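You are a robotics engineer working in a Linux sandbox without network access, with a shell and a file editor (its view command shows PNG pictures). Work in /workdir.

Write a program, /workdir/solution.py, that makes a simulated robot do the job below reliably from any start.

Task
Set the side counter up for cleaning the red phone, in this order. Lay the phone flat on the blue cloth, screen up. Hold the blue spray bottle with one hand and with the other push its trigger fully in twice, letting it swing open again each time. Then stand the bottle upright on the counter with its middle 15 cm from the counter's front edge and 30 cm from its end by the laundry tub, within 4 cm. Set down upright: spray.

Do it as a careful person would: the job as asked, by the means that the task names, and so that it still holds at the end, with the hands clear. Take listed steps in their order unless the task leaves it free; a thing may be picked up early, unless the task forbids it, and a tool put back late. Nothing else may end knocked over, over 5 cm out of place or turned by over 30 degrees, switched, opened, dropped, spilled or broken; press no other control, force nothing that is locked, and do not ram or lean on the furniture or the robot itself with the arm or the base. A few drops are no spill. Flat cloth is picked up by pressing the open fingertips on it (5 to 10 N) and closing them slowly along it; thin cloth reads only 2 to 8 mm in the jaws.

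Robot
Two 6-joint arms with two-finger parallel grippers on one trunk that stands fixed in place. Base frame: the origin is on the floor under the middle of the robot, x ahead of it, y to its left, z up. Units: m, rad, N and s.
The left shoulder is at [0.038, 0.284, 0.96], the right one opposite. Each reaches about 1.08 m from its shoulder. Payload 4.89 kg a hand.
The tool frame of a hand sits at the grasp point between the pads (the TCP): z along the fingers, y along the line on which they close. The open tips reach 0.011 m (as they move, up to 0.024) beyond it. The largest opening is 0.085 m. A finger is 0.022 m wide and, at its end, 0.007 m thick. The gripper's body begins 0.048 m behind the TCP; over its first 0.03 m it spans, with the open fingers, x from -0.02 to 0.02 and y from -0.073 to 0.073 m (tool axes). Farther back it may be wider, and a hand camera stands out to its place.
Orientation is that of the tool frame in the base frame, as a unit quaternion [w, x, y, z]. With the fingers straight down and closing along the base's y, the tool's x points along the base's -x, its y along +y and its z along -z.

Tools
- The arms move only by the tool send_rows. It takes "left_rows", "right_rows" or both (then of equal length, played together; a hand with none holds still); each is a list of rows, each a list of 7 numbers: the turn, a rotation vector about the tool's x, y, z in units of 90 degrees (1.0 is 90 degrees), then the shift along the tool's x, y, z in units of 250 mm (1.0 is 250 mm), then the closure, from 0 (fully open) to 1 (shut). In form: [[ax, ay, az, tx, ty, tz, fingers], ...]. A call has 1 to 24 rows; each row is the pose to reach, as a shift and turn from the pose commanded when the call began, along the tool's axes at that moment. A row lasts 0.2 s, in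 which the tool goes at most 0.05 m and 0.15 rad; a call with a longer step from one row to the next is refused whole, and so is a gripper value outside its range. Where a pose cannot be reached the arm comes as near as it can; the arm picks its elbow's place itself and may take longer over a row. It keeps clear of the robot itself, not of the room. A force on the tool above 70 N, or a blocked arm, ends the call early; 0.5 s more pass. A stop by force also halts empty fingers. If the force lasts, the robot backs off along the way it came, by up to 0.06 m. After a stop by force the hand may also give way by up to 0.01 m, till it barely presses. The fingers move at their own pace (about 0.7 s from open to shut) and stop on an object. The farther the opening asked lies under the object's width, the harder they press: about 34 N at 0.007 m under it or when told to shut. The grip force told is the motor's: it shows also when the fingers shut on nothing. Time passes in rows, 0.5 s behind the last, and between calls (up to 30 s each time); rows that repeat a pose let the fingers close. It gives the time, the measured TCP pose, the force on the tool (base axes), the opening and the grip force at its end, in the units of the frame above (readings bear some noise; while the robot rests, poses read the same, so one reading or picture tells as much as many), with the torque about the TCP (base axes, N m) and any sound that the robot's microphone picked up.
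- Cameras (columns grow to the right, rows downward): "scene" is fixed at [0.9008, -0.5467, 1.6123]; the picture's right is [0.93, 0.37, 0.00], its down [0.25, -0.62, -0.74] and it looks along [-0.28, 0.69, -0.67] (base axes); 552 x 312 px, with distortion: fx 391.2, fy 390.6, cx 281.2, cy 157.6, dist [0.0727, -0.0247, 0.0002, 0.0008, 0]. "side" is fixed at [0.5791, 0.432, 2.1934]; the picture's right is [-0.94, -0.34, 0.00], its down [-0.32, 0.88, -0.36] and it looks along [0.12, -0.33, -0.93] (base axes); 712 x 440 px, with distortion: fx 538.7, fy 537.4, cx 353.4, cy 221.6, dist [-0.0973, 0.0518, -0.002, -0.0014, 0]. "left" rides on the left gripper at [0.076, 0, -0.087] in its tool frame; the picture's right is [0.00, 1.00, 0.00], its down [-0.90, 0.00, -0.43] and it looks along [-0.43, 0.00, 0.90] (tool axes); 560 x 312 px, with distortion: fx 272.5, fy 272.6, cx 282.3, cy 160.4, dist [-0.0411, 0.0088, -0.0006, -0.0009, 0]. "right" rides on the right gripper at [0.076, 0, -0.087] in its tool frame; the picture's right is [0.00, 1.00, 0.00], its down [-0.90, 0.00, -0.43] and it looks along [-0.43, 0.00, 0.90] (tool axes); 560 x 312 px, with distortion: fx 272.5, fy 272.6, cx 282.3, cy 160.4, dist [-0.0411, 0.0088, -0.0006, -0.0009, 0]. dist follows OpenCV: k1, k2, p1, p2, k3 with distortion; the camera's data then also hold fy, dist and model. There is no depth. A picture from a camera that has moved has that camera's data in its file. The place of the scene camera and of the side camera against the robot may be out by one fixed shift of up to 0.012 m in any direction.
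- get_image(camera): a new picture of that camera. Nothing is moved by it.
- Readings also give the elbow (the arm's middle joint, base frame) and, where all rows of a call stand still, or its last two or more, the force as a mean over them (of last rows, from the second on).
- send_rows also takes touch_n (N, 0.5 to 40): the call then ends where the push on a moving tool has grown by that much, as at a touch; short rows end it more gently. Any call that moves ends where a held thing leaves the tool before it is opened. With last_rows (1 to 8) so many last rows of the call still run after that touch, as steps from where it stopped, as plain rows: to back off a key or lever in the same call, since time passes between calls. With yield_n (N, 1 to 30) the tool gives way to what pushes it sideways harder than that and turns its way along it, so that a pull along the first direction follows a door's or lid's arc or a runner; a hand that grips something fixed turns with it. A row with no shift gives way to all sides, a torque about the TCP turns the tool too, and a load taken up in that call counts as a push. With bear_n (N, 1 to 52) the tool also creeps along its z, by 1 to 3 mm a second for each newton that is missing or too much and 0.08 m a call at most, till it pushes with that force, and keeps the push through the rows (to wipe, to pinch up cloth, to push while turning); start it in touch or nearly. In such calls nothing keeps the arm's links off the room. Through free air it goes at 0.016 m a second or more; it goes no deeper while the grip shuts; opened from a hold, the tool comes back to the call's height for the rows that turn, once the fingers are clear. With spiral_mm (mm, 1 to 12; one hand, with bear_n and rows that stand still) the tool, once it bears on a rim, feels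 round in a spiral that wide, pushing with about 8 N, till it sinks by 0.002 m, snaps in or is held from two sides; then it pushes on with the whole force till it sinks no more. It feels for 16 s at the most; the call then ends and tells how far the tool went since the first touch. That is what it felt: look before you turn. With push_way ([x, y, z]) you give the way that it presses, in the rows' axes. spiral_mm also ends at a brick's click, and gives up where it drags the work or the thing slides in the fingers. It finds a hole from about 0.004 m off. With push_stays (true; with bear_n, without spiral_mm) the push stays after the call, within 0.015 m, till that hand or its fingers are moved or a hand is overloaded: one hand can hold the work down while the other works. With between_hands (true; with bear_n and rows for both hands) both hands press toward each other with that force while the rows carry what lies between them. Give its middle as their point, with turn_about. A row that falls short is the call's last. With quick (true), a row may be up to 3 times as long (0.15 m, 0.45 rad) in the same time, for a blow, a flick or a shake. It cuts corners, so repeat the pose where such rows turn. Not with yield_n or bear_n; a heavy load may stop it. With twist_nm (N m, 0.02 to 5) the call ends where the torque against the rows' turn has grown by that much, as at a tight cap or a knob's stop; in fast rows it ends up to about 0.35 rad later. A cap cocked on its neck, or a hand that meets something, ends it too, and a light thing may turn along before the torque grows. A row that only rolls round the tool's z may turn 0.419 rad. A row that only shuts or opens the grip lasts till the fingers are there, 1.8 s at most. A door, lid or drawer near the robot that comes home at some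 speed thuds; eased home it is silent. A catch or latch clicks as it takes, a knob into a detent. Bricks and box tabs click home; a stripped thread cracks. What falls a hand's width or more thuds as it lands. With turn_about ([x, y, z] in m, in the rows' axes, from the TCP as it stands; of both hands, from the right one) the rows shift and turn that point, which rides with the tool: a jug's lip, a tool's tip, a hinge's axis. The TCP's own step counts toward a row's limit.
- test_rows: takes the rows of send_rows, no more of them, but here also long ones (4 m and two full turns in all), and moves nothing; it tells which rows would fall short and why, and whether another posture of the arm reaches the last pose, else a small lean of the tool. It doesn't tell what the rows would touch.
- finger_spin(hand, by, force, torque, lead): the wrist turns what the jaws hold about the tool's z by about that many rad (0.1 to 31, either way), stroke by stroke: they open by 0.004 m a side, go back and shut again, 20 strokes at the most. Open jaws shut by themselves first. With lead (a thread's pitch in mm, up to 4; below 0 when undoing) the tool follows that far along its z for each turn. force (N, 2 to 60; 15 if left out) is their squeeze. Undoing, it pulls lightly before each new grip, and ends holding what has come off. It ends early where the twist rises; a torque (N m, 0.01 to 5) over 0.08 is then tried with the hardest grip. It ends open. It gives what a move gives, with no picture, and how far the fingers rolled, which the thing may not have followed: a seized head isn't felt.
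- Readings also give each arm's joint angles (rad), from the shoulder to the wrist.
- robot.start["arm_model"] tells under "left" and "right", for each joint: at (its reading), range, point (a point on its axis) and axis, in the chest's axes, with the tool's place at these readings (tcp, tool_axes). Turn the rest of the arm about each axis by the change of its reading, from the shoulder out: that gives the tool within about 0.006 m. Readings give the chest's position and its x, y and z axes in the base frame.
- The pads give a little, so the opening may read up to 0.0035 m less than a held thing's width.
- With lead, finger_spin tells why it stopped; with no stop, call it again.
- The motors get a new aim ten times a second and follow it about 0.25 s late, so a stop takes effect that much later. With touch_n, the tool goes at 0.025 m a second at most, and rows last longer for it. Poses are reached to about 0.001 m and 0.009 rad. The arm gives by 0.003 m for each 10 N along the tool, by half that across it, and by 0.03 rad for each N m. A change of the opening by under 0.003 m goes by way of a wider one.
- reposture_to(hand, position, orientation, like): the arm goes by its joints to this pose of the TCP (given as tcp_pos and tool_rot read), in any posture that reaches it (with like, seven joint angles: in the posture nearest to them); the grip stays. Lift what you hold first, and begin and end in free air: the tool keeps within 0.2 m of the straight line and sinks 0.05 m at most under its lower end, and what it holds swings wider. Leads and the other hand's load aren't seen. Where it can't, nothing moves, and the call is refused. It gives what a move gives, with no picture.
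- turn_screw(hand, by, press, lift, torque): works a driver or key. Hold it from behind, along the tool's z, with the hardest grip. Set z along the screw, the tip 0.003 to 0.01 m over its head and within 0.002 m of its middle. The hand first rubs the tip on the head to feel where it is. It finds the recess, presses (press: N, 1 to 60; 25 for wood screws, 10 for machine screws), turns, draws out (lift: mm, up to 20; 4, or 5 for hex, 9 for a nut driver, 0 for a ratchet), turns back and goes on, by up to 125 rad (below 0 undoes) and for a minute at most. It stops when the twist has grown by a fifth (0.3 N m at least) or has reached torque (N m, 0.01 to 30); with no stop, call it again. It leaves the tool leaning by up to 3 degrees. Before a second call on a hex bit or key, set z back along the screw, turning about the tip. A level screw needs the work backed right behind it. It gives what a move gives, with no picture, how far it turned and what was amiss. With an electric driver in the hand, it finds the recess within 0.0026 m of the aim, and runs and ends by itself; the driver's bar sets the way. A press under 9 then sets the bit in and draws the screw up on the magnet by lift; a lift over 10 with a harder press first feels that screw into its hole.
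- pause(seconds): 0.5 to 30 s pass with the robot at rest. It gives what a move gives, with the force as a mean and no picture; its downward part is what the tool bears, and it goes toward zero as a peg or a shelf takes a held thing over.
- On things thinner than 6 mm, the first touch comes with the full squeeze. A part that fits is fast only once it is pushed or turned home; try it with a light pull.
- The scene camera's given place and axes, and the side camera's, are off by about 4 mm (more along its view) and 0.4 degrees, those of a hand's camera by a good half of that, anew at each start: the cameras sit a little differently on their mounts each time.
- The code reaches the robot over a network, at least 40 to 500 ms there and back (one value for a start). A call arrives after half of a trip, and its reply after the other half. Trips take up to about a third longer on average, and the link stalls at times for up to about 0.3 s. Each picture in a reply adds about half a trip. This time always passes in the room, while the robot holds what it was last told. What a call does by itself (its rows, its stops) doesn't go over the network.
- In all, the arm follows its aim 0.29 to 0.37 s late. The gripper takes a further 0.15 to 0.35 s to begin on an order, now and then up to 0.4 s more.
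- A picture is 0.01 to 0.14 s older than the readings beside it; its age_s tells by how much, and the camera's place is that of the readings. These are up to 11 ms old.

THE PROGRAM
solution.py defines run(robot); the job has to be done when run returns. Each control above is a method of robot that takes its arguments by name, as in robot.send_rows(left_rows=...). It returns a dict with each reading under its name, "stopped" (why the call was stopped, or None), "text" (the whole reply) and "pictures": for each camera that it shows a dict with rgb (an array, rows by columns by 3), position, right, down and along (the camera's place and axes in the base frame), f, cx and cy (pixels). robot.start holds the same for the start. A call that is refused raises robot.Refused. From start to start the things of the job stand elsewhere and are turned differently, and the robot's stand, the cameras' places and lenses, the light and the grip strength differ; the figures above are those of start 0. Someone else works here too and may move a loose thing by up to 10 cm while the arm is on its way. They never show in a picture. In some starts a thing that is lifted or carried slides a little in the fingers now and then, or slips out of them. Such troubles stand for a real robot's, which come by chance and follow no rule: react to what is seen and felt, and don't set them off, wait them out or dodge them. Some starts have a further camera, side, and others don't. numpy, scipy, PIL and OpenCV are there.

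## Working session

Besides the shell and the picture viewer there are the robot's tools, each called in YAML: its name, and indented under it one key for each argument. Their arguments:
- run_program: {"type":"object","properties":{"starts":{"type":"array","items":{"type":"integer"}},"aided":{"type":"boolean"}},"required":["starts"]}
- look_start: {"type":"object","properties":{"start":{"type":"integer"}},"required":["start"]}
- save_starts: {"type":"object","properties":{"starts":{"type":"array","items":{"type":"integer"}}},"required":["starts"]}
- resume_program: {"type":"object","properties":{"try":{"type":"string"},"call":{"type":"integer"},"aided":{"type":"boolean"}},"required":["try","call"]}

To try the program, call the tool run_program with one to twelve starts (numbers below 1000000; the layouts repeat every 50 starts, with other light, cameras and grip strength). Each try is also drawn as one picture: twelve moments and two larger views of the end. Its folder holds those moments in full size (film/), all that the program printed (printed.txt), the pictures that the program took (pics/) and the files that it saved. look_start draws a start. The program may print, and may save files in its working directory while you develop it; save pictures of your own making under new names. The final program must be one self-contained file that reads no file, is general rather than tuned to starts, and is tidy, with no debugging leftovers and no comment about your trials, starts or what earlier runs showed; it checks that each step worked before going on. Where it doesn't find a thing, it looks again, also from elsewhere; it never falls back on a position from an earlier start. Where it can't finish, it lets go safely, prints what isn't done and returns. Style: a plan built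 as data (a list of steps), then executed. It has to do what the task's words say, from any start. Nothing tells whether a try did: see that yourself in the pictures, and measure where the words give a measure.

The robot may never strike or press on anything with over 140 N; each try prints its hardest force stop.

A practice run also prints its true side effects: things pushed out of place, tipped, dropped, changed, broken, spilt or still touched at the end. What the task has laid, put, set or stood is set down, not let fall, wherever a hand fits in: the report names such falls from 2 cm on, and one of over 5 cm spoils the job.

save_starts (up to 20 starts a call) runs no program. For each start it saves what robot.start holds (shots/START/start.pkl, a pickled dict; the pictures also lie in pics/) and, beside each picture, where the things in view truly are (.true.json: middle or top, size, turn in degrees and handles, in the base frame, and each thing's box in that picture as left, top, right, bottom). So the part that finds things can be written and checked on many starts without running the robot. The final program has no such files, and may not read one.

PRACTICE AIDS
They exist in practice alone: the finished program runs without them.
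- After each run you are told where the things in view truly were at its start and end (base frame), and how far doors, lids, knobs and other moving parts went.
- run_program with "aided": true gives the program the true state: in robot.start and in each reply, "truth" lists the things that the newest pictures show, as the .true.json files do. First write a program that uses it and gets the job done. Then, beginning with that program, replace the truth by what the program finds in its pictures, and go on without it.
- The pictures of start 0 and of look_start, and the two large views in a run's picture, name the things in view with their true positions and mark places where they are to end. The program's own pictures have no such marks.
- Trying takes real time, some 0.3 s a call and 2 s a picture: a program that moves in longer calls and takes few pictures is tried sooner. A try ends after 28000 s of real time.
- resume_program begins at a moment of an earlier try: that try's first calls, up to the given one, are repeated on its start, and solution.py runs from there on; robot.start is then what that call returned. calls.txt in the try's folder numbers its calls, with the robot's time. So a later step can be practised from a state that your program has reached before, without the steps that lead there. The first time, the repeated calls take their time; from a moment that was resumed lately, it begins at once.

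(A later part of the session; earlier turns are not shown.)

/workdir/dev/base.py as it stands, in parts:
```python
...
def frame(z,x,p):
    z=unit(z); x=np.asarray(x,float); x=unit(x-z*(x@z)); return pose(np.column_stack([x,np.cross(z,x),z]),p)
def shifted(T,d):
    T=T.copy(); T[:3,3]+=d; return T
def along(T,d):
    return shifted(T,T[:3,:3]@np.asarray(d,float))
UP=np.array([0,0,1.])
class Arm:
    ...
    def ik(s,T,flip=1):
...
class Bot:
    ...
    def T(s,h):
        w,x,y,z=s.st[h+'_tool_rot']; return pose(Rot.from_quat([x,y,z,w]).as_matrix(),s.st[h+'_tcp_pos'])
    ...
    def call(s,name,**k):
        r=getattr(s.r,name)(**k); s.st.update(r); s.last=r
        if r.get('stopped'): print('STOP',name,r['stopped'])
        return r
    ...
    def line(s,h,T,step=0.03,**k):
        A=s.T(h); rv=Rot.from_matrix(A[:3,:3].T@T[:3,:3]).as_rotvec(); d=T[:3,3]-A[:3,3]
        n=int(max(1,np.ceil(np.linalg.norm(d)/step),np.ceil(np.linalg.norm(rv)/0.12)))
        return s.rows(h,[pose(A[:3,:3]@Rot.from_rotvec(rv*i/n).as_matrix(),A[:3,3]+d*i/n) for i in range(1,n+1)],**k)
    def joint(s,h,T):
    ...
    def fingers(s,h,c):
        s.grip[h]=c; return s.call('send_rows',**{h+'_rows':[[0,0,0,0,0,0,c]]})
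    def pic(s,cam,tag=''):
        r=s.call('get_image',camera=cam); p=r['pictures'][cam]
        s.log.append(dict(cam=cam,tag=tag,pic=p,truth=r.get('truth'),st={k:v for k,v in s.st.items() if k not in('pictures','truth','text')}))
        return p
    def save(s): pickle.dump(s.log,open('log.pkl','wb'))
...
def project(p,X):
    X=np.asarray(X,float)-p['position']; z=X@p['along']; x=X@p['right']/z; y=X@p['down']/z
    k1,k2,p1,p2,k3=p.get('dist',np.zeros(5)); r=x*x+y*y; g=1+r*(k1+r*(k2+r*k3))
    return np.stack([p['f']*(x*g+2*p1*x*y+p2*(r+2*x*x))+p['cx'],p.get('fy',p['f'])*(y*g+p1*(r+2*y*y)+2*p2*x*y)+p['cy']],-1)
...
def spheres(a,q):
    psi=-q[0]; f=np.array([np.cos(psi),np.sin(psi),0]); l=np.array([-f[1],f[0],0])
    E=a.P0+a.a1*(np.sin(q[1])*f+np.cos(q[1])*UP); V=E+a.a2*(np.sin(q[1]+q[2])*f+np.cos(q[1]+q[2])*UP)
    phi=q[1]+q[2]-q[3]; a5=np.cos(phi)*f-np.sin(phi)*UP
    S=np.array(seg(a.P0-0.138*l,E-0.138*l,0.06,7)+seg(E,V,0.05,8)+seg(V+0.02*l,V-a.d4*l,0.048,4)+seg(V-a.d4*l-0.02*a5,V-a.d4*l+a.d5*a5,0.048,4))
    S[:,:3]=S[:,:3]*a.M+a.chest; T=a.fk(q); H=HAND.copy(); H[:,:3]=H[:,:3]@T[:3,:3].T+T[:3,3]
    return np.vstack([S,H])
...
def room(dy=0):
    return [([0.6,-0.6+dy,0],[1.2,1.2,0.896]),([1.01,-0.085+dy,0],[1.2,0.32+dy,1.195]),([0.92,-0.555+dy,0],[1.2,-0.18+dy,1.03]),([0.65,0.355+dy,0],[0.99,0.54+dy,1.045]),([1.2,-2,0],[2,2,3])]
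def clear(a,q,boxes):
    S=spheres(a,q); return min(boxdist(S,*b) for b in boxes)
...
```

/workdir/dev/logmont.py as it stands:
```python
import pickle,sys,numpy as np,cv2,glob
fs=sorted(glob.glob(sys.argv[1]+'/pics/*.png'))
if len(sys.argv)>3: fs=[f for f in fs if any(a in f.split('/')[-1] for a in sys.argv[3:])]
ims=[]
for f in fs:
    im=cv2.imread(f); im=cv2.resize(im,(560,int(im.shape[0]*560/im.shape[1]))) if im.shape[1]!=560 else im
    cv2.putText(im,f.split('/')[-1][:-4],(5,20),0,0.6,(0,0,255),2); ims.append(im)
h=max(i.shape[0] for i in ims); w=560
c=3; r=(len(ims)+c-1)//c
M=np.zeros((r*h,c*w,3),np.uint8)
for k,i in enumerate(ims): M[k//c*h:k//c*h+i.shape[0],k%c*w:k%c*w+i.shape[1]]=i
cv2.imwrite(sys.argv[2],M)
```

View /workdir/dev/m1.png

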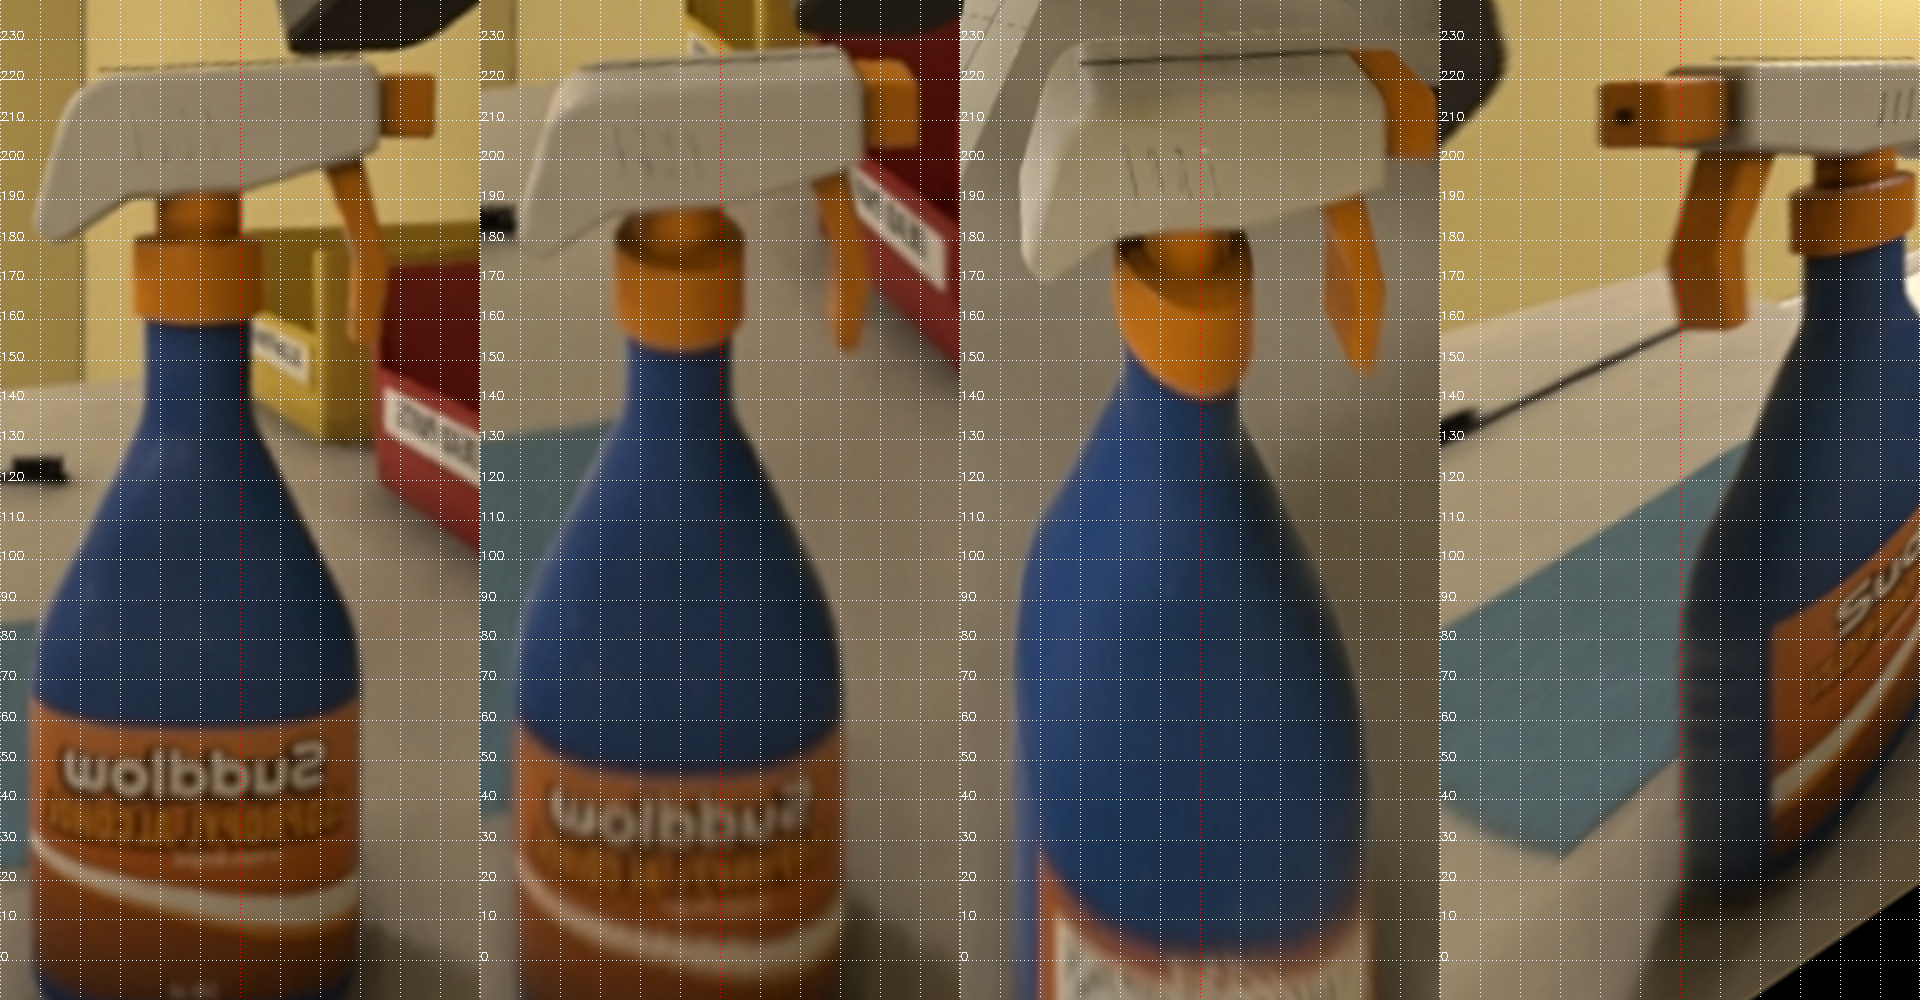

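```bash
cd /workdir; cat > dev/x2.py <<'E'

def hd(a): return np.array([np.cos(a),np.sin(a),0])
def aim(head,pitch,p,roll=1):
    z=hd(head)*np.cos(pitch)-UP*np.sin(pitch); x=-hd(head)*np.sin(pitch)-UP*np.cos(pitch)
    return frame(z,x*roll,p)
def show(b,h,tag=''):
    print(tag,h,'p',b.T(h)[:3,3],'F',b.st[h+'_wrist_force'],'M',b.st[h+'_moment'],'w',b.st[h+'_grip_width'],b.st[h+'_gripper_force'],'t',b.st['t'])
def tru(b,cam='scene'):
    b.pic(cam); tr={t['name']:t for t in b.last['truth']}
    s=tr.get('alcohol spray',{}); t=tr.get('alcohol spray trigger',{})
    print('   TRUE',s.get('centre'),s.get('yaw'),s.get('tilt'),'trig',t.get('now'))
    return tr
def run(robot):
    b=Bot(robot); np.set_printoptions(precision=4,suppress=True); r=np.radians
    tr={t['name']:t for t in robot.start['truth']}
    c=np.array(tr['alcohol spray']['centre']); yaw=r(tr['alcohol spray']['yaw']+180)
    foot=np.array([c[0],c[1],0.896])-0.0095*hd(yaw)
    try:
        b.joint('left',shifted(b.T('left'),[-0.05,0.2,0.05]))
        G=along(aim(yaw,r(35),foot+0.171*UP),[0,0,-0.012])
        b.joint('right',along(G,[0,0,-0.1])); b.pic('right'); show(b,'right')
        b.line('right',G,step=0.015); b.line('right',G); show(b,'right'); b.pic('right')
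        b.fingers('right',1.0); show(b,'right','shut'); tru(b); b.pic('right')
        b.line('right',shifted(G,[0,0,0.03]),step=0.008); b.call('pause',seconds=1); show(b,'right','lifted'); tru(b)
        f2=np.array([0.74,0.03,0.926]); y2=r(45)
        G2=along(aim(y2,r(35),f2+0.171*UP),[0,0,-0.012])
        b.line('right',G2,step=0.015); b.line('right',G2); show(b,'right','moved'); tru(b); b.pic('right')
        b.fingers('left',1.0)
        n=hd(y2); P=lambda d: along(aim(y2-np.pi/2,r(25),f2+0.166*UP+n*(0.047+0.0075+d)),[0,0,-0.012])
        b.joint('left',along(P(0.02),[0,0,-0.1])); b.pic('left'); b.line('left',P(0.02),step=0.015); b.line('left',P(0.006)); b.pic('left'); show(b,'left'); tru(b)
        for d in np.arange(0.002,-0.03,-0.002):
            b.line('left',P(d) if False else shifted(b.T('left'),-0.002*n)); b.call('pause',seconds=0.5)
            F=np.array(b.st['left_wrist_force']); print('pos',round((b.T('left')[:3,3]-P(0)[:3,3])@n,4),'F',round(F@n,1),'hold moved',(b.T('right')[:3,3]-G2[:3,3])@n); show(b,'left'); show(b,'right'); tru(b,'left')
            if abs(F@n)>32: break
        tru(b)
        b.line('left',P(0.01),step=0.005); tru(b,'left'); tru(b)
        b.line('left',along(P(0.02),[0,0,-0.1]))
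        show(b,'right')
        b.line('right',shifted(G2,[0,0,-0.04]),step=0.004,touch_n=3); show(b,'right','down'); print(b.last['text'])
        b.fingers('right',0.0); tru(b); b.line('right',along(b.T('right'),[0,0,-0.1])); tru(b)
    finally: b.save()
E
cat dev/base.py dev/x2.py > solution.py
cat > dev/t4.py <<'E'
import sys; sys.path.insert(0,'.')
from solution import *
s=pickle.load(open('shots/0/start.pkl','rb')); r=np.radians
np.set_printoptions(precision=3,suppress=True)
L,R=Arm(s,'left'),Arm(s,'right')
foot=np.array([0.734,-0.052,0.896]); G=along(aim(r(20),r(35),foot+0.171*UP),[0,0,-0.012])
for T in(along(G,[0,0,-0.1]),G): q=R.ik(T); print(q,clear(R,q,room()))
f2=np.array([0.74,0.03,0.926]); y2=r(45); G2=along(aim(y2,r(35),f2+0.171*UP),[0,0,-0.012]); qr=R.ik(G2); print(qr,clear(R,qr,room()))
n=hd(y2); P=lambda d: along(aim(y2-np.pi/2,r(25),f2+0.166*UP+n*(0.047+0.0075+d)),[0,0,-0.012])
for T in(along(P(0.02),[0,0,-0.1]),P(0),P(-0.02)):
    q=L.ik(T); A,B=spheres(L,q),spheres(R,qr); print(q,clear(L,q,room()),(np.linalg.norm(A[:-6,None,:3]-B[None,:-6,:3],axis=2)-A[:-6,None,3]-B[None,:-6,3]).min())
E
python3 dev/t4.py
```

```text
[ 0.309  0.153  1.929  3.042  1.538 -0.023] 0.21353939431991573
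[ 0.315  0.4    1.769  3.129  1.543 -0.019] 0.1453467014167759
[ 0.297  0.454  1.587  2.942  1.176 -0.296] 0.1753467014167757
[-0.047  0.268  1.87   3.103  0.836 -0.435] 0.10597744883215665 0.08572990366360381
[ 0.097  0.482  1.693  3.203  0.957 -0.335] 0.05007596933111588 0.0152317082783754
[ 0.124  0.467  1.719  3.223  0.981 -0.318] 0.05685436176720357 -0.0031242751398405516
```

run_program:
  starts: [0]
  aided: true

```text
start 0: the program ran to its end; ended at 77 s after 81 calls; force stops 0; side effects: none; picture: runs/003_start0/film.png
truly, at the start (base frame, m): red phone middle [0.929, 0.218, 0.9], turned -160.0 degrees; screen cloth middle [0.722, -0.166, 0.897]; alcohol spray middle [0.743, -0.049, 1.008], turned -160.0 degrees; alcohol spray trigger middle [0.772, -0.039, 1.076], turned to -0.0 degrees (shut 0.0, open 20.0); side counter top [0.78, 0.13, 0.896], turned 0.0 degrees
truly, at the end (base frame, m): red phone middle [0.929, 0.218, 0.9], turned -160.0 degrees; screen cloth middle [0.722, -0.166, 0.897]; alcohol spray middle [0.759, 0.046, 1.008], turned -140.0 degrees; alcohol spray trigger middle [0.782, 0.065, 1.076], turned to -0.0 degrees (shut 0.0, open 20.0); side counter top [0.78, 0.13, 0.896], turned 0.0 degrees; measuring jug middle [0.896, 0.42, 0.968], turned 90.0 degrees; top second parts cabinet drawer middle [1.105, 0.168, 1.144], slid to 0.0 (shut 0.0, open 0.125); supply cupboard drawer middle [0.826, 0.252, 0.78], slid to 0.0 (shut 0.0, open 0.475); second second parts cabinet drawer middle [1.105, 0.168, 1.071], slid to 0.0 (shut 0.0, open 0.125); new charging board middle [1.107, 0.168, 1.055], turned 0.0 degrees; top third parts cabinet drawer middle [1.105, 0.072, 1.144], slid to 0.0 (shut 0.0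, open 0.125); second third parts cabinet drawer middle [1.105, 0.072, 1.071], slid to 0.0 (shut 0.0, open 0.125); new charging board middle [1.107, 0.071, 1.055], turned 0.0 degrees; top left parts cabinet drawer middle [1.105, 0.265, 1.144], slid to 0.0 (shut 0.0, open 0.125); second left parts cabinet drawer middle [1.105, 0.265, 1.071], slid to 0.0 (shut 0.0, open 0.125); third second parts cabinet drawer middle [1.105, 0.168, 0.998], slid to 0.0 (shut 0.0, open 0.125)
truly, parts that move: alcohol spray trigger turns from 0 (shut) to 20 (open) degrees: -0 at the start, -0 to 20 on the way, -0 at the end; second right parts cabinet drawer slides from 0 (shut) to 125 (open) mm: 0 at the start, 0 to 0 on the way, 0 at the end; top right parts cabinet drawer slides from 0 (shut) to 125 (open) mm: 0 at the start, 0 to 0 on the way, 0 at the end; third right parts cabinet drawer slides from 0 (shut) to 125 (open) mm: 0 at the start, 0 to 0 on the way, 0 at the end; top stock unit drawer slides from 0 (shut) to 475 (open) mm: 0 at the start, 0 to 0 on the way, 0 at the end; second third parts cabinet drawer slides from 0 (shut) to 125 (open) mm: 0 at the start, 0 to 0 on the way, 0 at the end; top third parts cabinet drawer slides from 0 (shut) to 125 (open) mm: 0 at the start, 0 to 0 on the way, 0 at the end; third third parts cabinet drawer slides from 0 (shut) to 125 (open) mm: 0 at the start, 0 to 0 on the way, 0 at the end
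.745, 0.034, 1.035] -140.0 4 trig 20.0
pos -0.0121 F 24.3 hold moved -0.006150788723348009
 left p [0.7613 0.0686 1.0966] F [18.3, 16.1, 1.5] M [-0.1, 0.05, 0.19] w 0.0001 26.7 t 61.3
 right p [0.7286 0.0188 1.1034] F [-18.3, -17.4, -7.5] M [-0.22, 0.18, 0.13] w 0.0333 33.6 t 61.3
   TRUE [0.745, 0.034, 1.035] -140.0 4 trig 20.0
pos -0.0131 F 28.2 hold moved -0.007211448895127831
 left p [0.7603 0.0683 1.0966] F [21.1, 18.8, 2.1] M [-0.07, 0.09, 0.24] w 0.0001 26.6 t 63.7
 right p [0.7276 0.0183 1.1035] F [-21.1, -18.0, -7.4] M [-0.2, 0.21, 0.19] w 0.0333 33.7 t 63.7
   TRUE [0.744, 0.033, 1.035] -140.0 4 trig 20.0
pos -0.0141 F 30.2 hold moved -0.007918555676314363
 left p [0.7598 0.0673 1.0969] F [22.3, 20.4, 2.6] M [-0.08, 0.09, 0.28] w 0.0001 27.1 t 66.1
 right p [0.7274 0.0175 1.1032] F [-22.6, -20.9, -8.7] M [-0.25, 0.23, 0.19] w 0.0333 33.8 t 66.1
   TRUE [0.744, 0.033, 1.035] -140.0 5 trig 20.0
   TRUE [0.744, 0.033, 1.035] -140.0 5 trig 20.0
   TRUE [0.749, 0.037, 1.034] -140.0 6 trig 4.2
   TRUE [0.75, 0.037, 1.034] -140.0 6 trig 4.2
 right p [0.7332 0.0241 1.1034] F [-0.3, -0.6, -5.2] M [-0.08, 0.06, 0.03] w 0.0333 34.0 t 70.5
STOP send_rows stopped in row 9 (right hand): the force on the tool changed by as much as was asked; the commanded pose now lies on the row's line, as far along as the tool got
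down right p [0.7332 0.0223 1.08  ] F [-0.1, 0.0, -3.8] M [-0.05, 0.02, -0.02] w 0.0333 33.8 t 72.9
t: 72.9
left_tcp_pos: [0.7212, 0.1523, 1.138]
left_tool_rot: [0.495, 0.324, 0.779, -0.209]
left_wrist_force: [0.4, -0.4, 0.5]
left_moment: [-0.03, 0.04, -0.03]
left_grip_width: 0.0001
left_gripper_force: 26.5
left_joint angles: [-0.045, 0.272, 0.0, 1.868, 3.101, 0.833, -0.435]
left_elbow: [0.1744, 0.4179, 1.3686]
right_tcp_pos: [0.7332, 0.0223, 1.08]
right_tool_rot: [0.429, -0.339, 0.819, 0.176]
right_wrist_force: [-0.1, 0.0, -3.8]
right_moment: [-0.05, 0.02, -0.02]
right_grip_width: 0.0333
right_gripper_force: 33.8
right_joint angles: [0.297, 0.48, 0.0, 1.616, 3.002, 1.176, -0.297]
right_elbow: [0.2456, -0.3578, 1.3389]
right joints allow a turn about the tool's z of: [3.316, -2.618]
chest position: [0.0002, -0.0001, 0.9601]
chest axes: [[1.0, 0.0, -0.0001], [0.0, 1.0, 0.0], [0.0001, 0.0, 1.0]]
stopped in row 9 (right hand): the force on the tool changed by as much as was asked; the commanded pose now lies on the row's line, as far along as the tool got
   TRUE [0.759, 0.046, 1.008] -140.0 0 trig -0.0
   TRUE [0.759, 0.046, 1.008] -140.0 0 trig -0.0
```

```bash
cd /workdir; head -c 6500 runs/003_start0/printed.txt; python3 dev/logmont.py runs/003_start0 dev/m1.png 00 01 02 03 ; ls runs/003_start0/pics/*.png | xargs -n1 basename | tr '\n' ' '
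```

```text
 right p [ 0.6476 -0.084   1.1316] F [-0.4, -1.1, 0.0] M [0.04, 0.0, 0.01] w 0.0853 0.0 t 5.1
 right p [ 0.7251 -0.0564  1.0736] F [0.2, 0.2, -0.1] M [0.01, 0.04, -0.01] w 0.0853 0.0 t 8.6
shut right p [ 0.7249 -0.0561  1.0737] F [0.0, 0.7, -0.3] M [-0.05, 0.01, 0.01] w 0.0333 33.6 t 10.4
   TRUE [0.743, -0.049, 1.008] -160.0 0 trig -0.0
lifted right p [ 0.7246 -0.0566  1.1037] F [-0.3, 0.0, -6.8] M [-0.01, 0.07, 0.0] w 0.0333 34.3 t 14.4
   TRUE [0.743, -0.05, 1.038] -161.0 0 trig -0.0
moved right p [0.7327 0.0236 1.1037] F [-0.4, 0.0, -5.4] M [-0.04, 0.04, 0.0] w 0.0333 33.8 t 17.8
   TRUE [0.746, 0.036, 1.034] -140.0 0 trig -0.0
 left p [0.7752 0.0818 1.0968] F [0.6, 0.4, -0.4] M [0.0, -0.01, 0.03] w 0.0001 27.0 t 27.1
   TRUE [0.747, 0.036, 1.034] -140.0 0 trig -0.0
pos 0.0051 F 1.9 hold moved -0.000211091761380999
 left p [0.774  0.0803 1.0969] F [2.3, 0.4, 0.8] M [-0.03, -0.02, 0.0] w 0.0001 27.6 t 29.8
 right p [0.7325 0.0233 1.1041] F [-1.6, -0.8, -5.2] M [0.0, 0.07, 0.0] w 0.0333 33.7 t 29.8
   TRUE [0.746, 0.036, 1.035] -140.0 0 trig -0.0
pos 0.0043 F 3.7 hold moved -0.0009889092206862506
 left p [0.7735 0.0797 1.0971] F [2.1, 3.1, 0.3] M [-0.02, 0.01, 0.05] w 0.0001 26.3 t 32.2
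 right p [0.7321 0.0226 1.1039] F [-2.5, -2.9, -5.4] M [-0.1, 0.08, 0.02] w 0.0333 33.5 t 32.2
   TRUE [0.746, 0.035, 1.035] -140.0 0 trig -0.0
pos 0.0027 F 6.6 hold moved -0.0015545946456354408
 left p [0.772  0.0789 1.0966] F [5.3, 4.1, -0.1] M [0.02, 0.02, 0.07] w 0.0001 26.7 t 34.6
 right p [0.7315 0.0224 1.1038] F [-5.8, -3.8, -5.2] M [-0.07, 0.08, 0.09] w 0.0333 33.4 t 34.6
   TRUE [0.745, 0.035, 1.035] -140.0 0 trig 2.1
pos 0.0009 F 7.4 hold moved -0.0018374373581100606
 left p [0.7711 0.0773 1.0964] F [6.3, 4.2, -0.5] M [-0.01, 0.0, 0.1] w 0.0001 26.4 t 37.0
 right p [0.7315 0.022  1.104 ] F [-6.1, -5.8, -4.4] M [-0.05, 0.08, 0.04] w 0.0333 34.0 t 37.0
   TRUE [0.745, 0.035, 1.035] -140.0 0 trig 4.9
pos -0.0003 F 9.1 hold moved -0.002190990748703325
 left p [0.7703 0.0764 1.0964] F [5.8, 7.1, -1.1] M [0.05, 0.02, 0.08] w 0.0001 26.8 t 39.5
 right p [0.7314 0.0216 1.1046] F [-5.1, -5.8, -4.0] M [-0.02, 0.03, 0.05] w 0.0333 33.0 t 39.5
   TRUE [0.745, 0.034, 1.035] -140.0 0 trig 7.0
pos -0.0015 F 10.1 hold moved -0.002332412104940636
 left p [0.7693 0.0757 1.0961] F [6.8, 7.5, -1.2] M [0.03, 0.05, 0.06] w 0.0001 26.8 t 41.9
 right p [0.7314 0.0214 1.1044] F [-6.2, -6.4, -4.8] M [-0.08, 0.04, 0.0] w 0.0333 33.9 t 41.9
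   TRUE [0.745, 0.034, 1.035] -140.0 0 trig 8.8
pos -0.0039 F 11.3 hold moved -0.0027566761736526183
 left p [0.7677 0.0738 1.0961] F [7.6, 8.4, -1.5] M [0.0, -0.01, 0.09] w 0.0001 27.0 t 44.3
 right p [0.7311 0.0211 1.1048] F [-7.4, -7.6, -5.1] M [-0.06, 0.07, 0.03] w 0.0333 34.0 t 44.3
   TRUE [0.745, 0.034, 1.036] -140.0 0 trig 12.4
pos -0.0049 F 11.9 hold moved -0.0030395188861272134
 left p [0.7668 0.0733 1.0962] F [8.2, 8.6, -1.7] M [0.04, 0.04, 0.1] w 0.0001 26.9 t 46.7
 right p [0.7308 0.021  1.105 ] F [-7.8, -8.5, -3.1] M [-0.05, 0.03, 0.05] w 0.0333 33.4 t 46.7
   TRUE [0.745, 0.034, 1.036] -140.0 1 trig 14.4
pos -0.007 F 13.4 hold moved -0.003322361598601826
 left p [0.7653 0.0719 1.0962] F [9.5, 9.5, -0.7] M [0.05, 0.07, 0.12] w 0.0001 27.3 t 49.1
 right p [0.7307 0.0207 1.105 ] F [-9.0, -9.8, -3.8] M [-0.07, 0.03, 0.06] w 0.0333 33.7 t 49.1
   TRUE [0.745, 0.034, 1.036] -140.0 1 trig 17.7
pos -0.0087 F 15.6 hold moved -0.003817336345432448
 left p [0.764  0.0708 1.0963] F [10.9, 11.1, -1.5] M [0.0, 0.06, 0.13] w 0.0001 26.9 t 51.6
 right p [0.7302 0.0205 1.1048] F [-10.1, -10.9, -4.9] M [-0.06, 0.06, 0.07] w 0.0333 33.8 t 51.6
   TRUE [0.745, 0.034, 1.036] -140.0 2 trig 20.0
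pos -0.0095 F 17.2 hold moved -0.004312311092263001
 left p [0.7633 0.0704 1.0969] F [12.3, 12.0, -0.2] M [-0.07, 0.02, 0.12] w 0.0001 26.7 t 54.0
 right p [0.7298 0.0202 1.1045] F [-11.9, -11.8, -4.3] M [-0.13, 0.11, 0.05] w 0.0333 33.7 t 54.0
   TRUE [0.745, 0.034, 1.036] -140.0 3 trig 20.0
pos -0.0102 F 19.7 hold moved -0.004736575160974912
 left p [0.7629 0.0697 1.0965] F [13.9, 14.0, 0.6] M [-0.08, 0.02, 0.16] w 0.0001 26.7 t 56.5
 right p [0.7296 0.0198 1.104 ] F [-13.6, -13.2, -6.4] M [-0.15, 0.13, 0.08] w 0.0333 34.1 t 56.5
   TRUE [0.745, 0.034, 1.035] -140.0 4 trig 20.0
pos -0.0116 F 22.3 hold moved -0.005585103298398794
 left p [0.7616 0.0691 1.0966] F [16.7, 14.8, 1.8] M [-0.09, 0.04, 0.22] w 0.0001 27.0 t 58.8
 right p [0.7289 0.0193 1.1034] F [-17.1, -14.9, -8.7] M [-0.2, 0.2, 0.15] w 0.0333 33.7 t 58.8
   TRUE [0.745, 0.034, 1.035] -140.0 4 trig 20.0
pos -0.0121 F 24.3 hold moved -0.006150788723348009
 left p [0.7613 0.0686 1.0966] F [18.3, 16.1, 1.5] M [-0.1, 0.05, 0.19] w 0.0001 26.7 t 61.3
 right p [0.7286 0.0188 1.1034] F [-18.3, -17.4, -7.5] M [-0.22, 0.18, 0.13] w 0.0333 33.6 t 61.3
   TRUE [0.745, 0.034, 1.035] -140.0 4 trig 20.0
pos -0.0131 F 28.2 hold moved -0.007211448895127831
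 left p [0.7603 0.0683 1.0966] F [21.1, 18.8, 2.1] M [-0.07, 0.09, 0.24] w 0.0001 26.6 t 63.7
 right p [0.7276 0.0183 1.1035] F [-21.1, -18.0, -7.4] M [-0.2, 0.21, 0.19] w 0.0333 33.7 t 63.7
   TRUE [0.744, 0.033, 1.035] -140.0 4 trig 20.0
pos -0.0141 F 30.2 hold moved -0.007918555676314363
 left p [0.7598 0.0673 1.0969] F [22.3, 20.4, 2.6] M [-0.08, 0.09, 0.28] w 0.0001 27.1 t 66.1
 right p [0.7274 0.0175 1.1032] F [-22.6, -20.9, -8.7] M [-0.25, 0.23, 0.19] w 0.0333 33.8 t 66.1
   TRUE [0.744, 0.033, 1.035] -140.0 5 trig 20.0
   TRUE [0.744, 0.033, 1.035] -140.0 5 trig 20.0
   TRUE [0.749, 0.037, 1.034] -140.0 6 trig 4.2
   TRUE [0.75, 0.037, 1.034] -140.0 6 trig 4.2
 right p [0.7332 0.0241 1.1034] F [-0.3, -0.6, -5.2] M [-0.08, 0.06, 0.03] w 0.0333 34.0 t 70.5
STOP send_rows stopped in row 9 (right hand): the force on the tool changed by as much as was asked; the commanded pose now lies on the row's line, as far along as the tool got
down right p [0.7332 0.0223 1.08  ] F [-0.1, 0.0, -3.8] M [-0.05, 0.02, -0.02] w 0.0333 33.8 t 72.9
t: 72.9
left_tcp_pos: [0.7212, 0.1523, 1.138]
left_tool_rot: [0.495, 0.324, 0.779, -0.209]
left_wrist_force: [0.4, -0.4, 0.5]
left_moment: [-0.03, 0.04, -0.03]
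left_grip_width: 0.0001
left_gripper_force: 26.5
left_joint angles: [-0.045, 0.272, 0.0, 1.868, 3.101, 0.833, -0.435]
left_elbow: [0.1744, 0.4179, 1.3686]
right_tcp_pos: [0.7332, 0.0223, 1.08]
right_tool_rot: [0.429, -0.339, 0.819, 0.176]
right_wrist_force: [-0.1, 0.0, -3.8]
right_moment: [-0.05, 0.02, -0.02]
right_grip_width: 0.0333
right_gripper_force: 33.8
right_joint angles: [0.297, 0.48, 0.0, 1.616, 3.000_left.png 000_right.png 000_scene.png 000_side.png 004_right.png 007_right.png 010_scene.png 011_right.png 014_scene.png 017_scene.png 018_right.png 022_left.png 025_left.png 026_scene.png 029_left.png 032_left.png 036_left.png 039_left.png 043_left.png 046_left.png 049_left.png 053_left.png 056_left.png 060_left.png 063_left.png 066_left.png 070_left.png 073_left.png 077_left.png 080_left.png 081_scene.png 083_left.png 084_scene.png 089_scene.png 091_scene.png 
```

View /workdir/runs/003_start0/film.png

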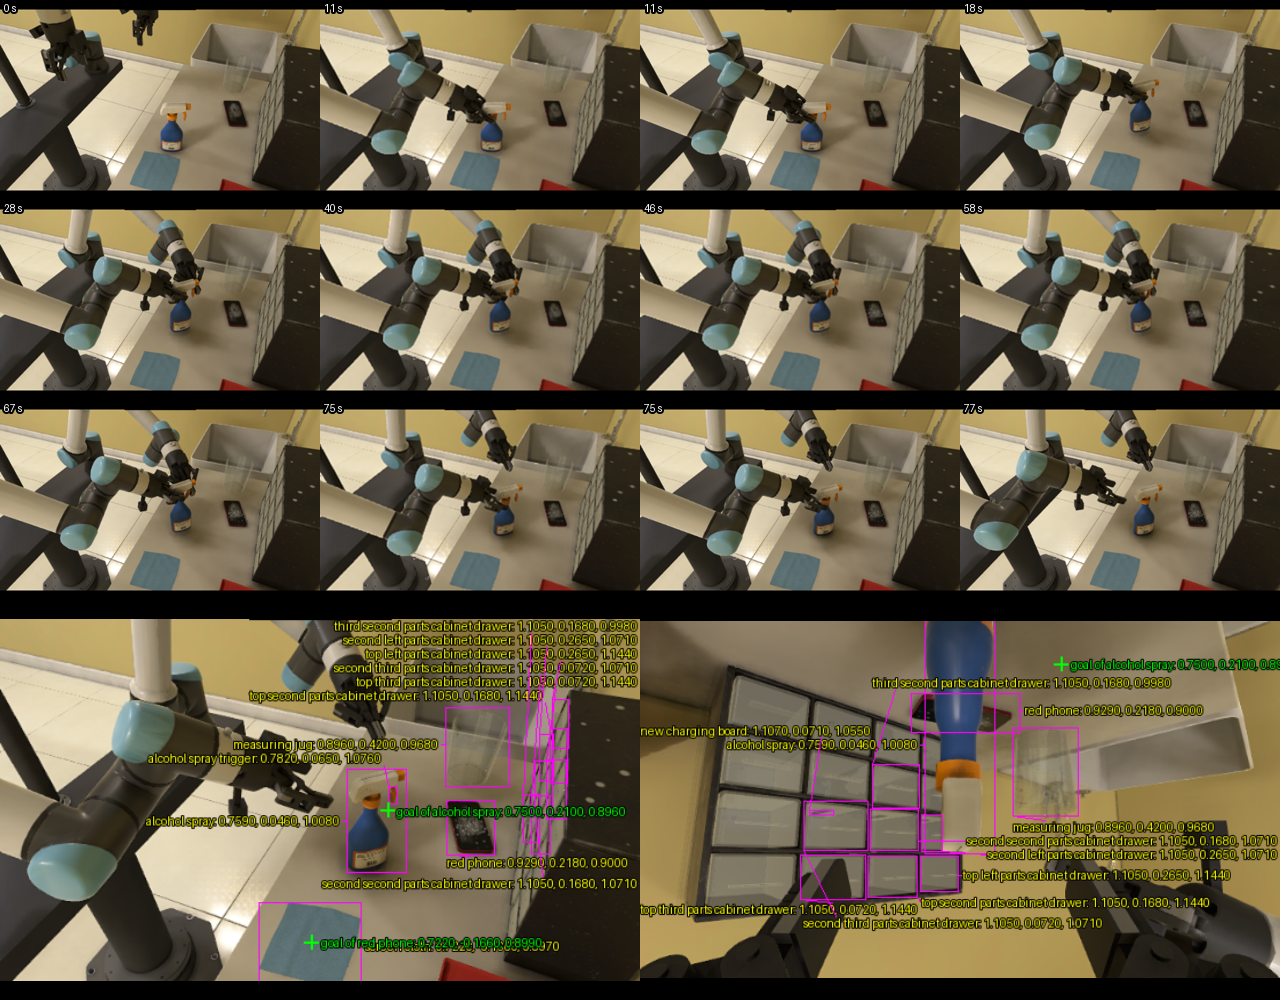

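```bash
cd /workdir; python3 dev/logmont.py runs/003_start0 dev/m1.png 004_ 007_ 011_ 018_ 022_ 025_ 039_ 063_ 080_ 081_ 083_ 084_
```

```text
(no output)
```

View /workdir/dev/m1.png

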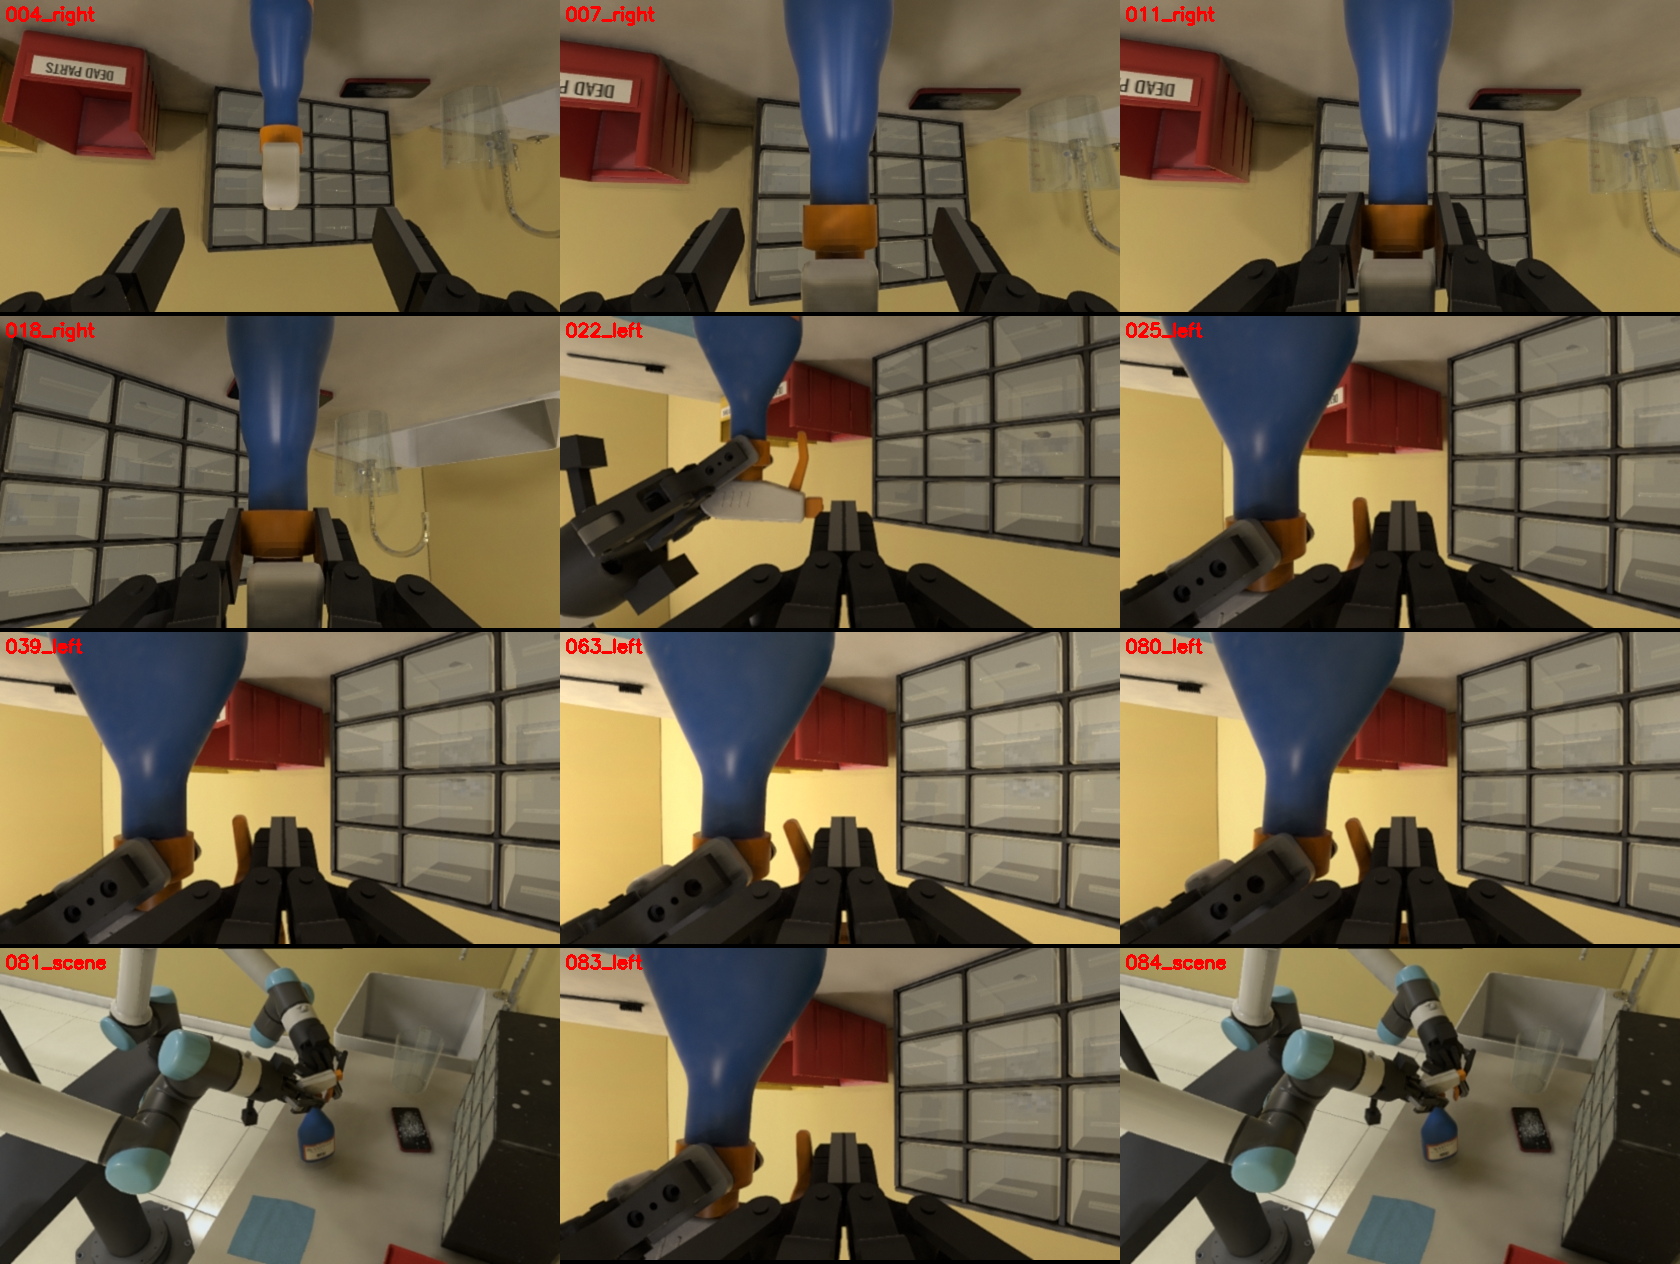

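```bash
cd /workdir; cat > dev/t5.py <<'E'
import sys; sys.path.insert(0,'dev')
from base import *
L=pickle.load(open('runs/003_start0/log.pkl','rb'))
L2=pickle.load(open('runs/002_start0/log.pkl','rb'))
out=[]
def rect(p,o,a,b,W,H,k):
    u,v=np.meshgrid(np.arange(W)/k,np.arange(H)/k)
    X=np.array(o)+u[...,None]*np.array(a)+v[...,None]*np.array(b)
    uv=project(p,X).astype(np.float32); return cv2.remap(p['rgb'],uv[...,0],uv[...,1],cv2.INTER_CUBIC)
for p in(L[0]['pic'],L[7]['pic'],L2[2]['pic']):
    im=rect(p,[1.03,0.35,1.22],[0,-1,0],[0,0,-1],600,450,1300)
    im[::65,::3]=255; im[::3,::65]=255; out.append(im)
o2=[]
for p in(L2[7]['pic'],L2[2]['pic'],L2[1]['pic']):
    im=rect(p,[1.1,0.35,0.896],[0,-1,0],[-1,0,0],600,450,1300)
    im[::65,::3]=255; im[::3,::65]=255; o2.append(im)
o3=[]
c=np.array([0.743,-0.049,0.896]); a=np.radians(20); n=np.array([np.cos(a),np.sin(a),0]); s=np.array([-n[1],n[0],0])
for p,off in((L[0]['pic'],-0.045),(L[0]['pic'],-0.0095),(L[1]['pic'],-0.0095)):
    im=rect(p,c+off*n+0.075*s+0.23*UP,-s,-UP,600,700,4000); im[::40,::3]=255; im[::3,20::40]=255; o3.append(im)
cv2.imwrite('dev/m1.png',np.vstack([np.hstack(out),np.hstack(o2),np.hstack(o3)])[...,::-1])
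for t in L[-1]['truth']+L[0]['truth']: print(t)
E
python3 dev/t5.py | cut -c1-260 | head -20
```

```text
{'name': 'red phone', 'centre': [0.929, 0.218, 0.9], 'size': [0.073, 0.153, 0.008], 'yaw': -160.0, 'tilt': 0, 'foot_top_z': [0.896, 0.904]}
{'name': 'screen cloth', 'centre': [0.722, -0.166, 0.897], 'corners': [[0.784, -0.092, 0.897], [0.647, -0.107, 0.897], [0.659, -0.244, 0.897], [0.796, -0.229, 0.897]], 'top_z': 0.898}
{'name': 'alcohol spray', 'centre': [0.759, 0.046, 1.008], 'size': [0.099, 0.052, 0.225], 'yaw': -140.0, 'tilt': 0, 'foot_top_z': [0.896, 1.121]}
{'name': 'alcohol spray trigger', 'centre': [0.782, 0.065, 1.076], 'handles': [[0.787, 0.07, 1.071]], 'moves': 'turns', 'axis': [-0.64, 0.77, 0.0], 'pivot': [0.779, 0.063, 1.099], 'now': -0.0, 'shut_open': [0.0, 20.0]}
{'name': 'side counter', 'top': [0.78, 0.13, 0.896], 'size': [0.3, 0.36], 'yaw': 0.0}
{'name': 'measuring jug', 'centre': [0.896, 0.42, 0.968], 'size': [0.173, 0.12, 0.145], 'yaw': 90.0, 'tilt': 0, 'foot_top_z': [0.896, 1.041], 'handles': [[0.896, 0.5, 0.976]]}
{'name': 'top second parts cabinet drawer', 'centre': [1.105, 0.168, 1.144], 'handles': [[1.022, 0.168, 1.159]], 'moves': 'slides', 'axis': [-1.0, 0.0, 0.0], 'now': 0.0, 'shut_open': [0.0, 0.125]}
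{'name': 'supply cupboard drawer', 'centre': [0.826, 0.252, 0.78], 'handles': [[0.581, 0.252, 0.797]], 'moves': 'slides', 'axis': [-1.0, 0.0, 0.0], 'now': 0.0, 'shut_open': [0.0, 0.475]}
{'name': 'second second parts cabinet drawer', 'centre': [1.105, 0.168, 1.071], 'handles': [[1.022, 0.168, 1.086]], 'moves': 'slides', 'axis': [-1.0, 0.0, 0.0], 'now': 0.0, 'shut_open': [0.0, 0.125]}
{'name': 'new charging board', 'centre': [1.107, 0.168, 1.055], 'size': [0.064, 0.015, 0.003], 'yaw': 0.0, 'tilt': 0, 'foot_top_z': [1.054, 1.057]}
{'name': 'top third parts cabinet drawer', 'centre': [1.105, 0.072, 1.144], 'handles': [[1.022, 0.072, 1.159]], 'moves': 'slides', 'axis': [-1.0, 0.0, 0.0], 'now': 0.0, 'shut_open': [0.0, 0.125]}
{'name': 'second third parts cabinet drawer', 'centre': [1.105, 0.072, 1.071], 'handles': [[1.022, 0.072, 1.086]], 'moves': 'slides', 'axis': [-1.0, 0.0, 0.0], 'now': 0.0, 'shut_open': [0.0, 0.125]}
{'name': 'new charging board', 'centre': [1.107, 0.071, 1.055], 'size': [0.064, 0.015, 0.003], 'yaw': 0.0, 'tilt': 0, 'foot_top_z': [1.054, 1.057]}
{'name': 'top left parts cabinet drawer', 'centre': [1.105, 0.265, 1.144], 'handles': [[1.022, 0.265, 1.159]], 'moves': 'slides', 'axis': [-1.0, 0.0, 0.0], 'now': 0.0, 'shut_open': [0.0, 0.125]}
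{'name': 'second left parts cabinet drawer', 'centre': [1.105, 0.265, 1.071], 'handles': [[1.022, 0.265, 1.086]], 'moves': 'slides', 'axis': [-1.0, 0.0, 0.0], 'now': 0.0, 'shut_open': [0.0, 0.125]}
{'name': 'third second parts cabinet drawer', 'centre': [1.105, 0.168, 0.998], 'handles': [[1.022, 0.168, 1.013]], 'moves': 'slides', 'axis': [-1.0, 0.0, 0.0], 'now': 0.0, 'shut_open': [0.0, 0.125]}
{'name': 'red phone', 'centre': [0.929, 0.218, 0.9], 'size': [0.073, 0.153, 0.008], 'yaw': -160.0, 'tilt': 0, 'foot_top_z': [0.896, 0.904]}
{'name': 'screen cloth', 'centre': [0.722, -0.166, 0.897], 'corners': [[0.784, -0.092, 0.897], [0.647, -0.107, 0.897], [0.659, -0.244, 0.897], [0.796, -0.229, 0.897]], 'top_z': 0.898}
{'name': 'alcohol spray', 'centre': [0.743, -0.049, 1.008], 'size': [0.099, 0.052, 0.225], 'yaw': -160.0, 'tilt': 0, 'foot_top_z': [0.896, 1.121]}
{'name': 'alcohol spray trigger', 'centre': [0.772, -0.039, 1.076], 'handles': [[0.778, -0.037, 1.071]], 'moves': 'turns', 'axis': [-0.34, 0.94, 0.0], 'pivot': [0.768, -0.04, 1.099], 'now': -0.0, 'shut_open': [0.0, 20.0]}
```

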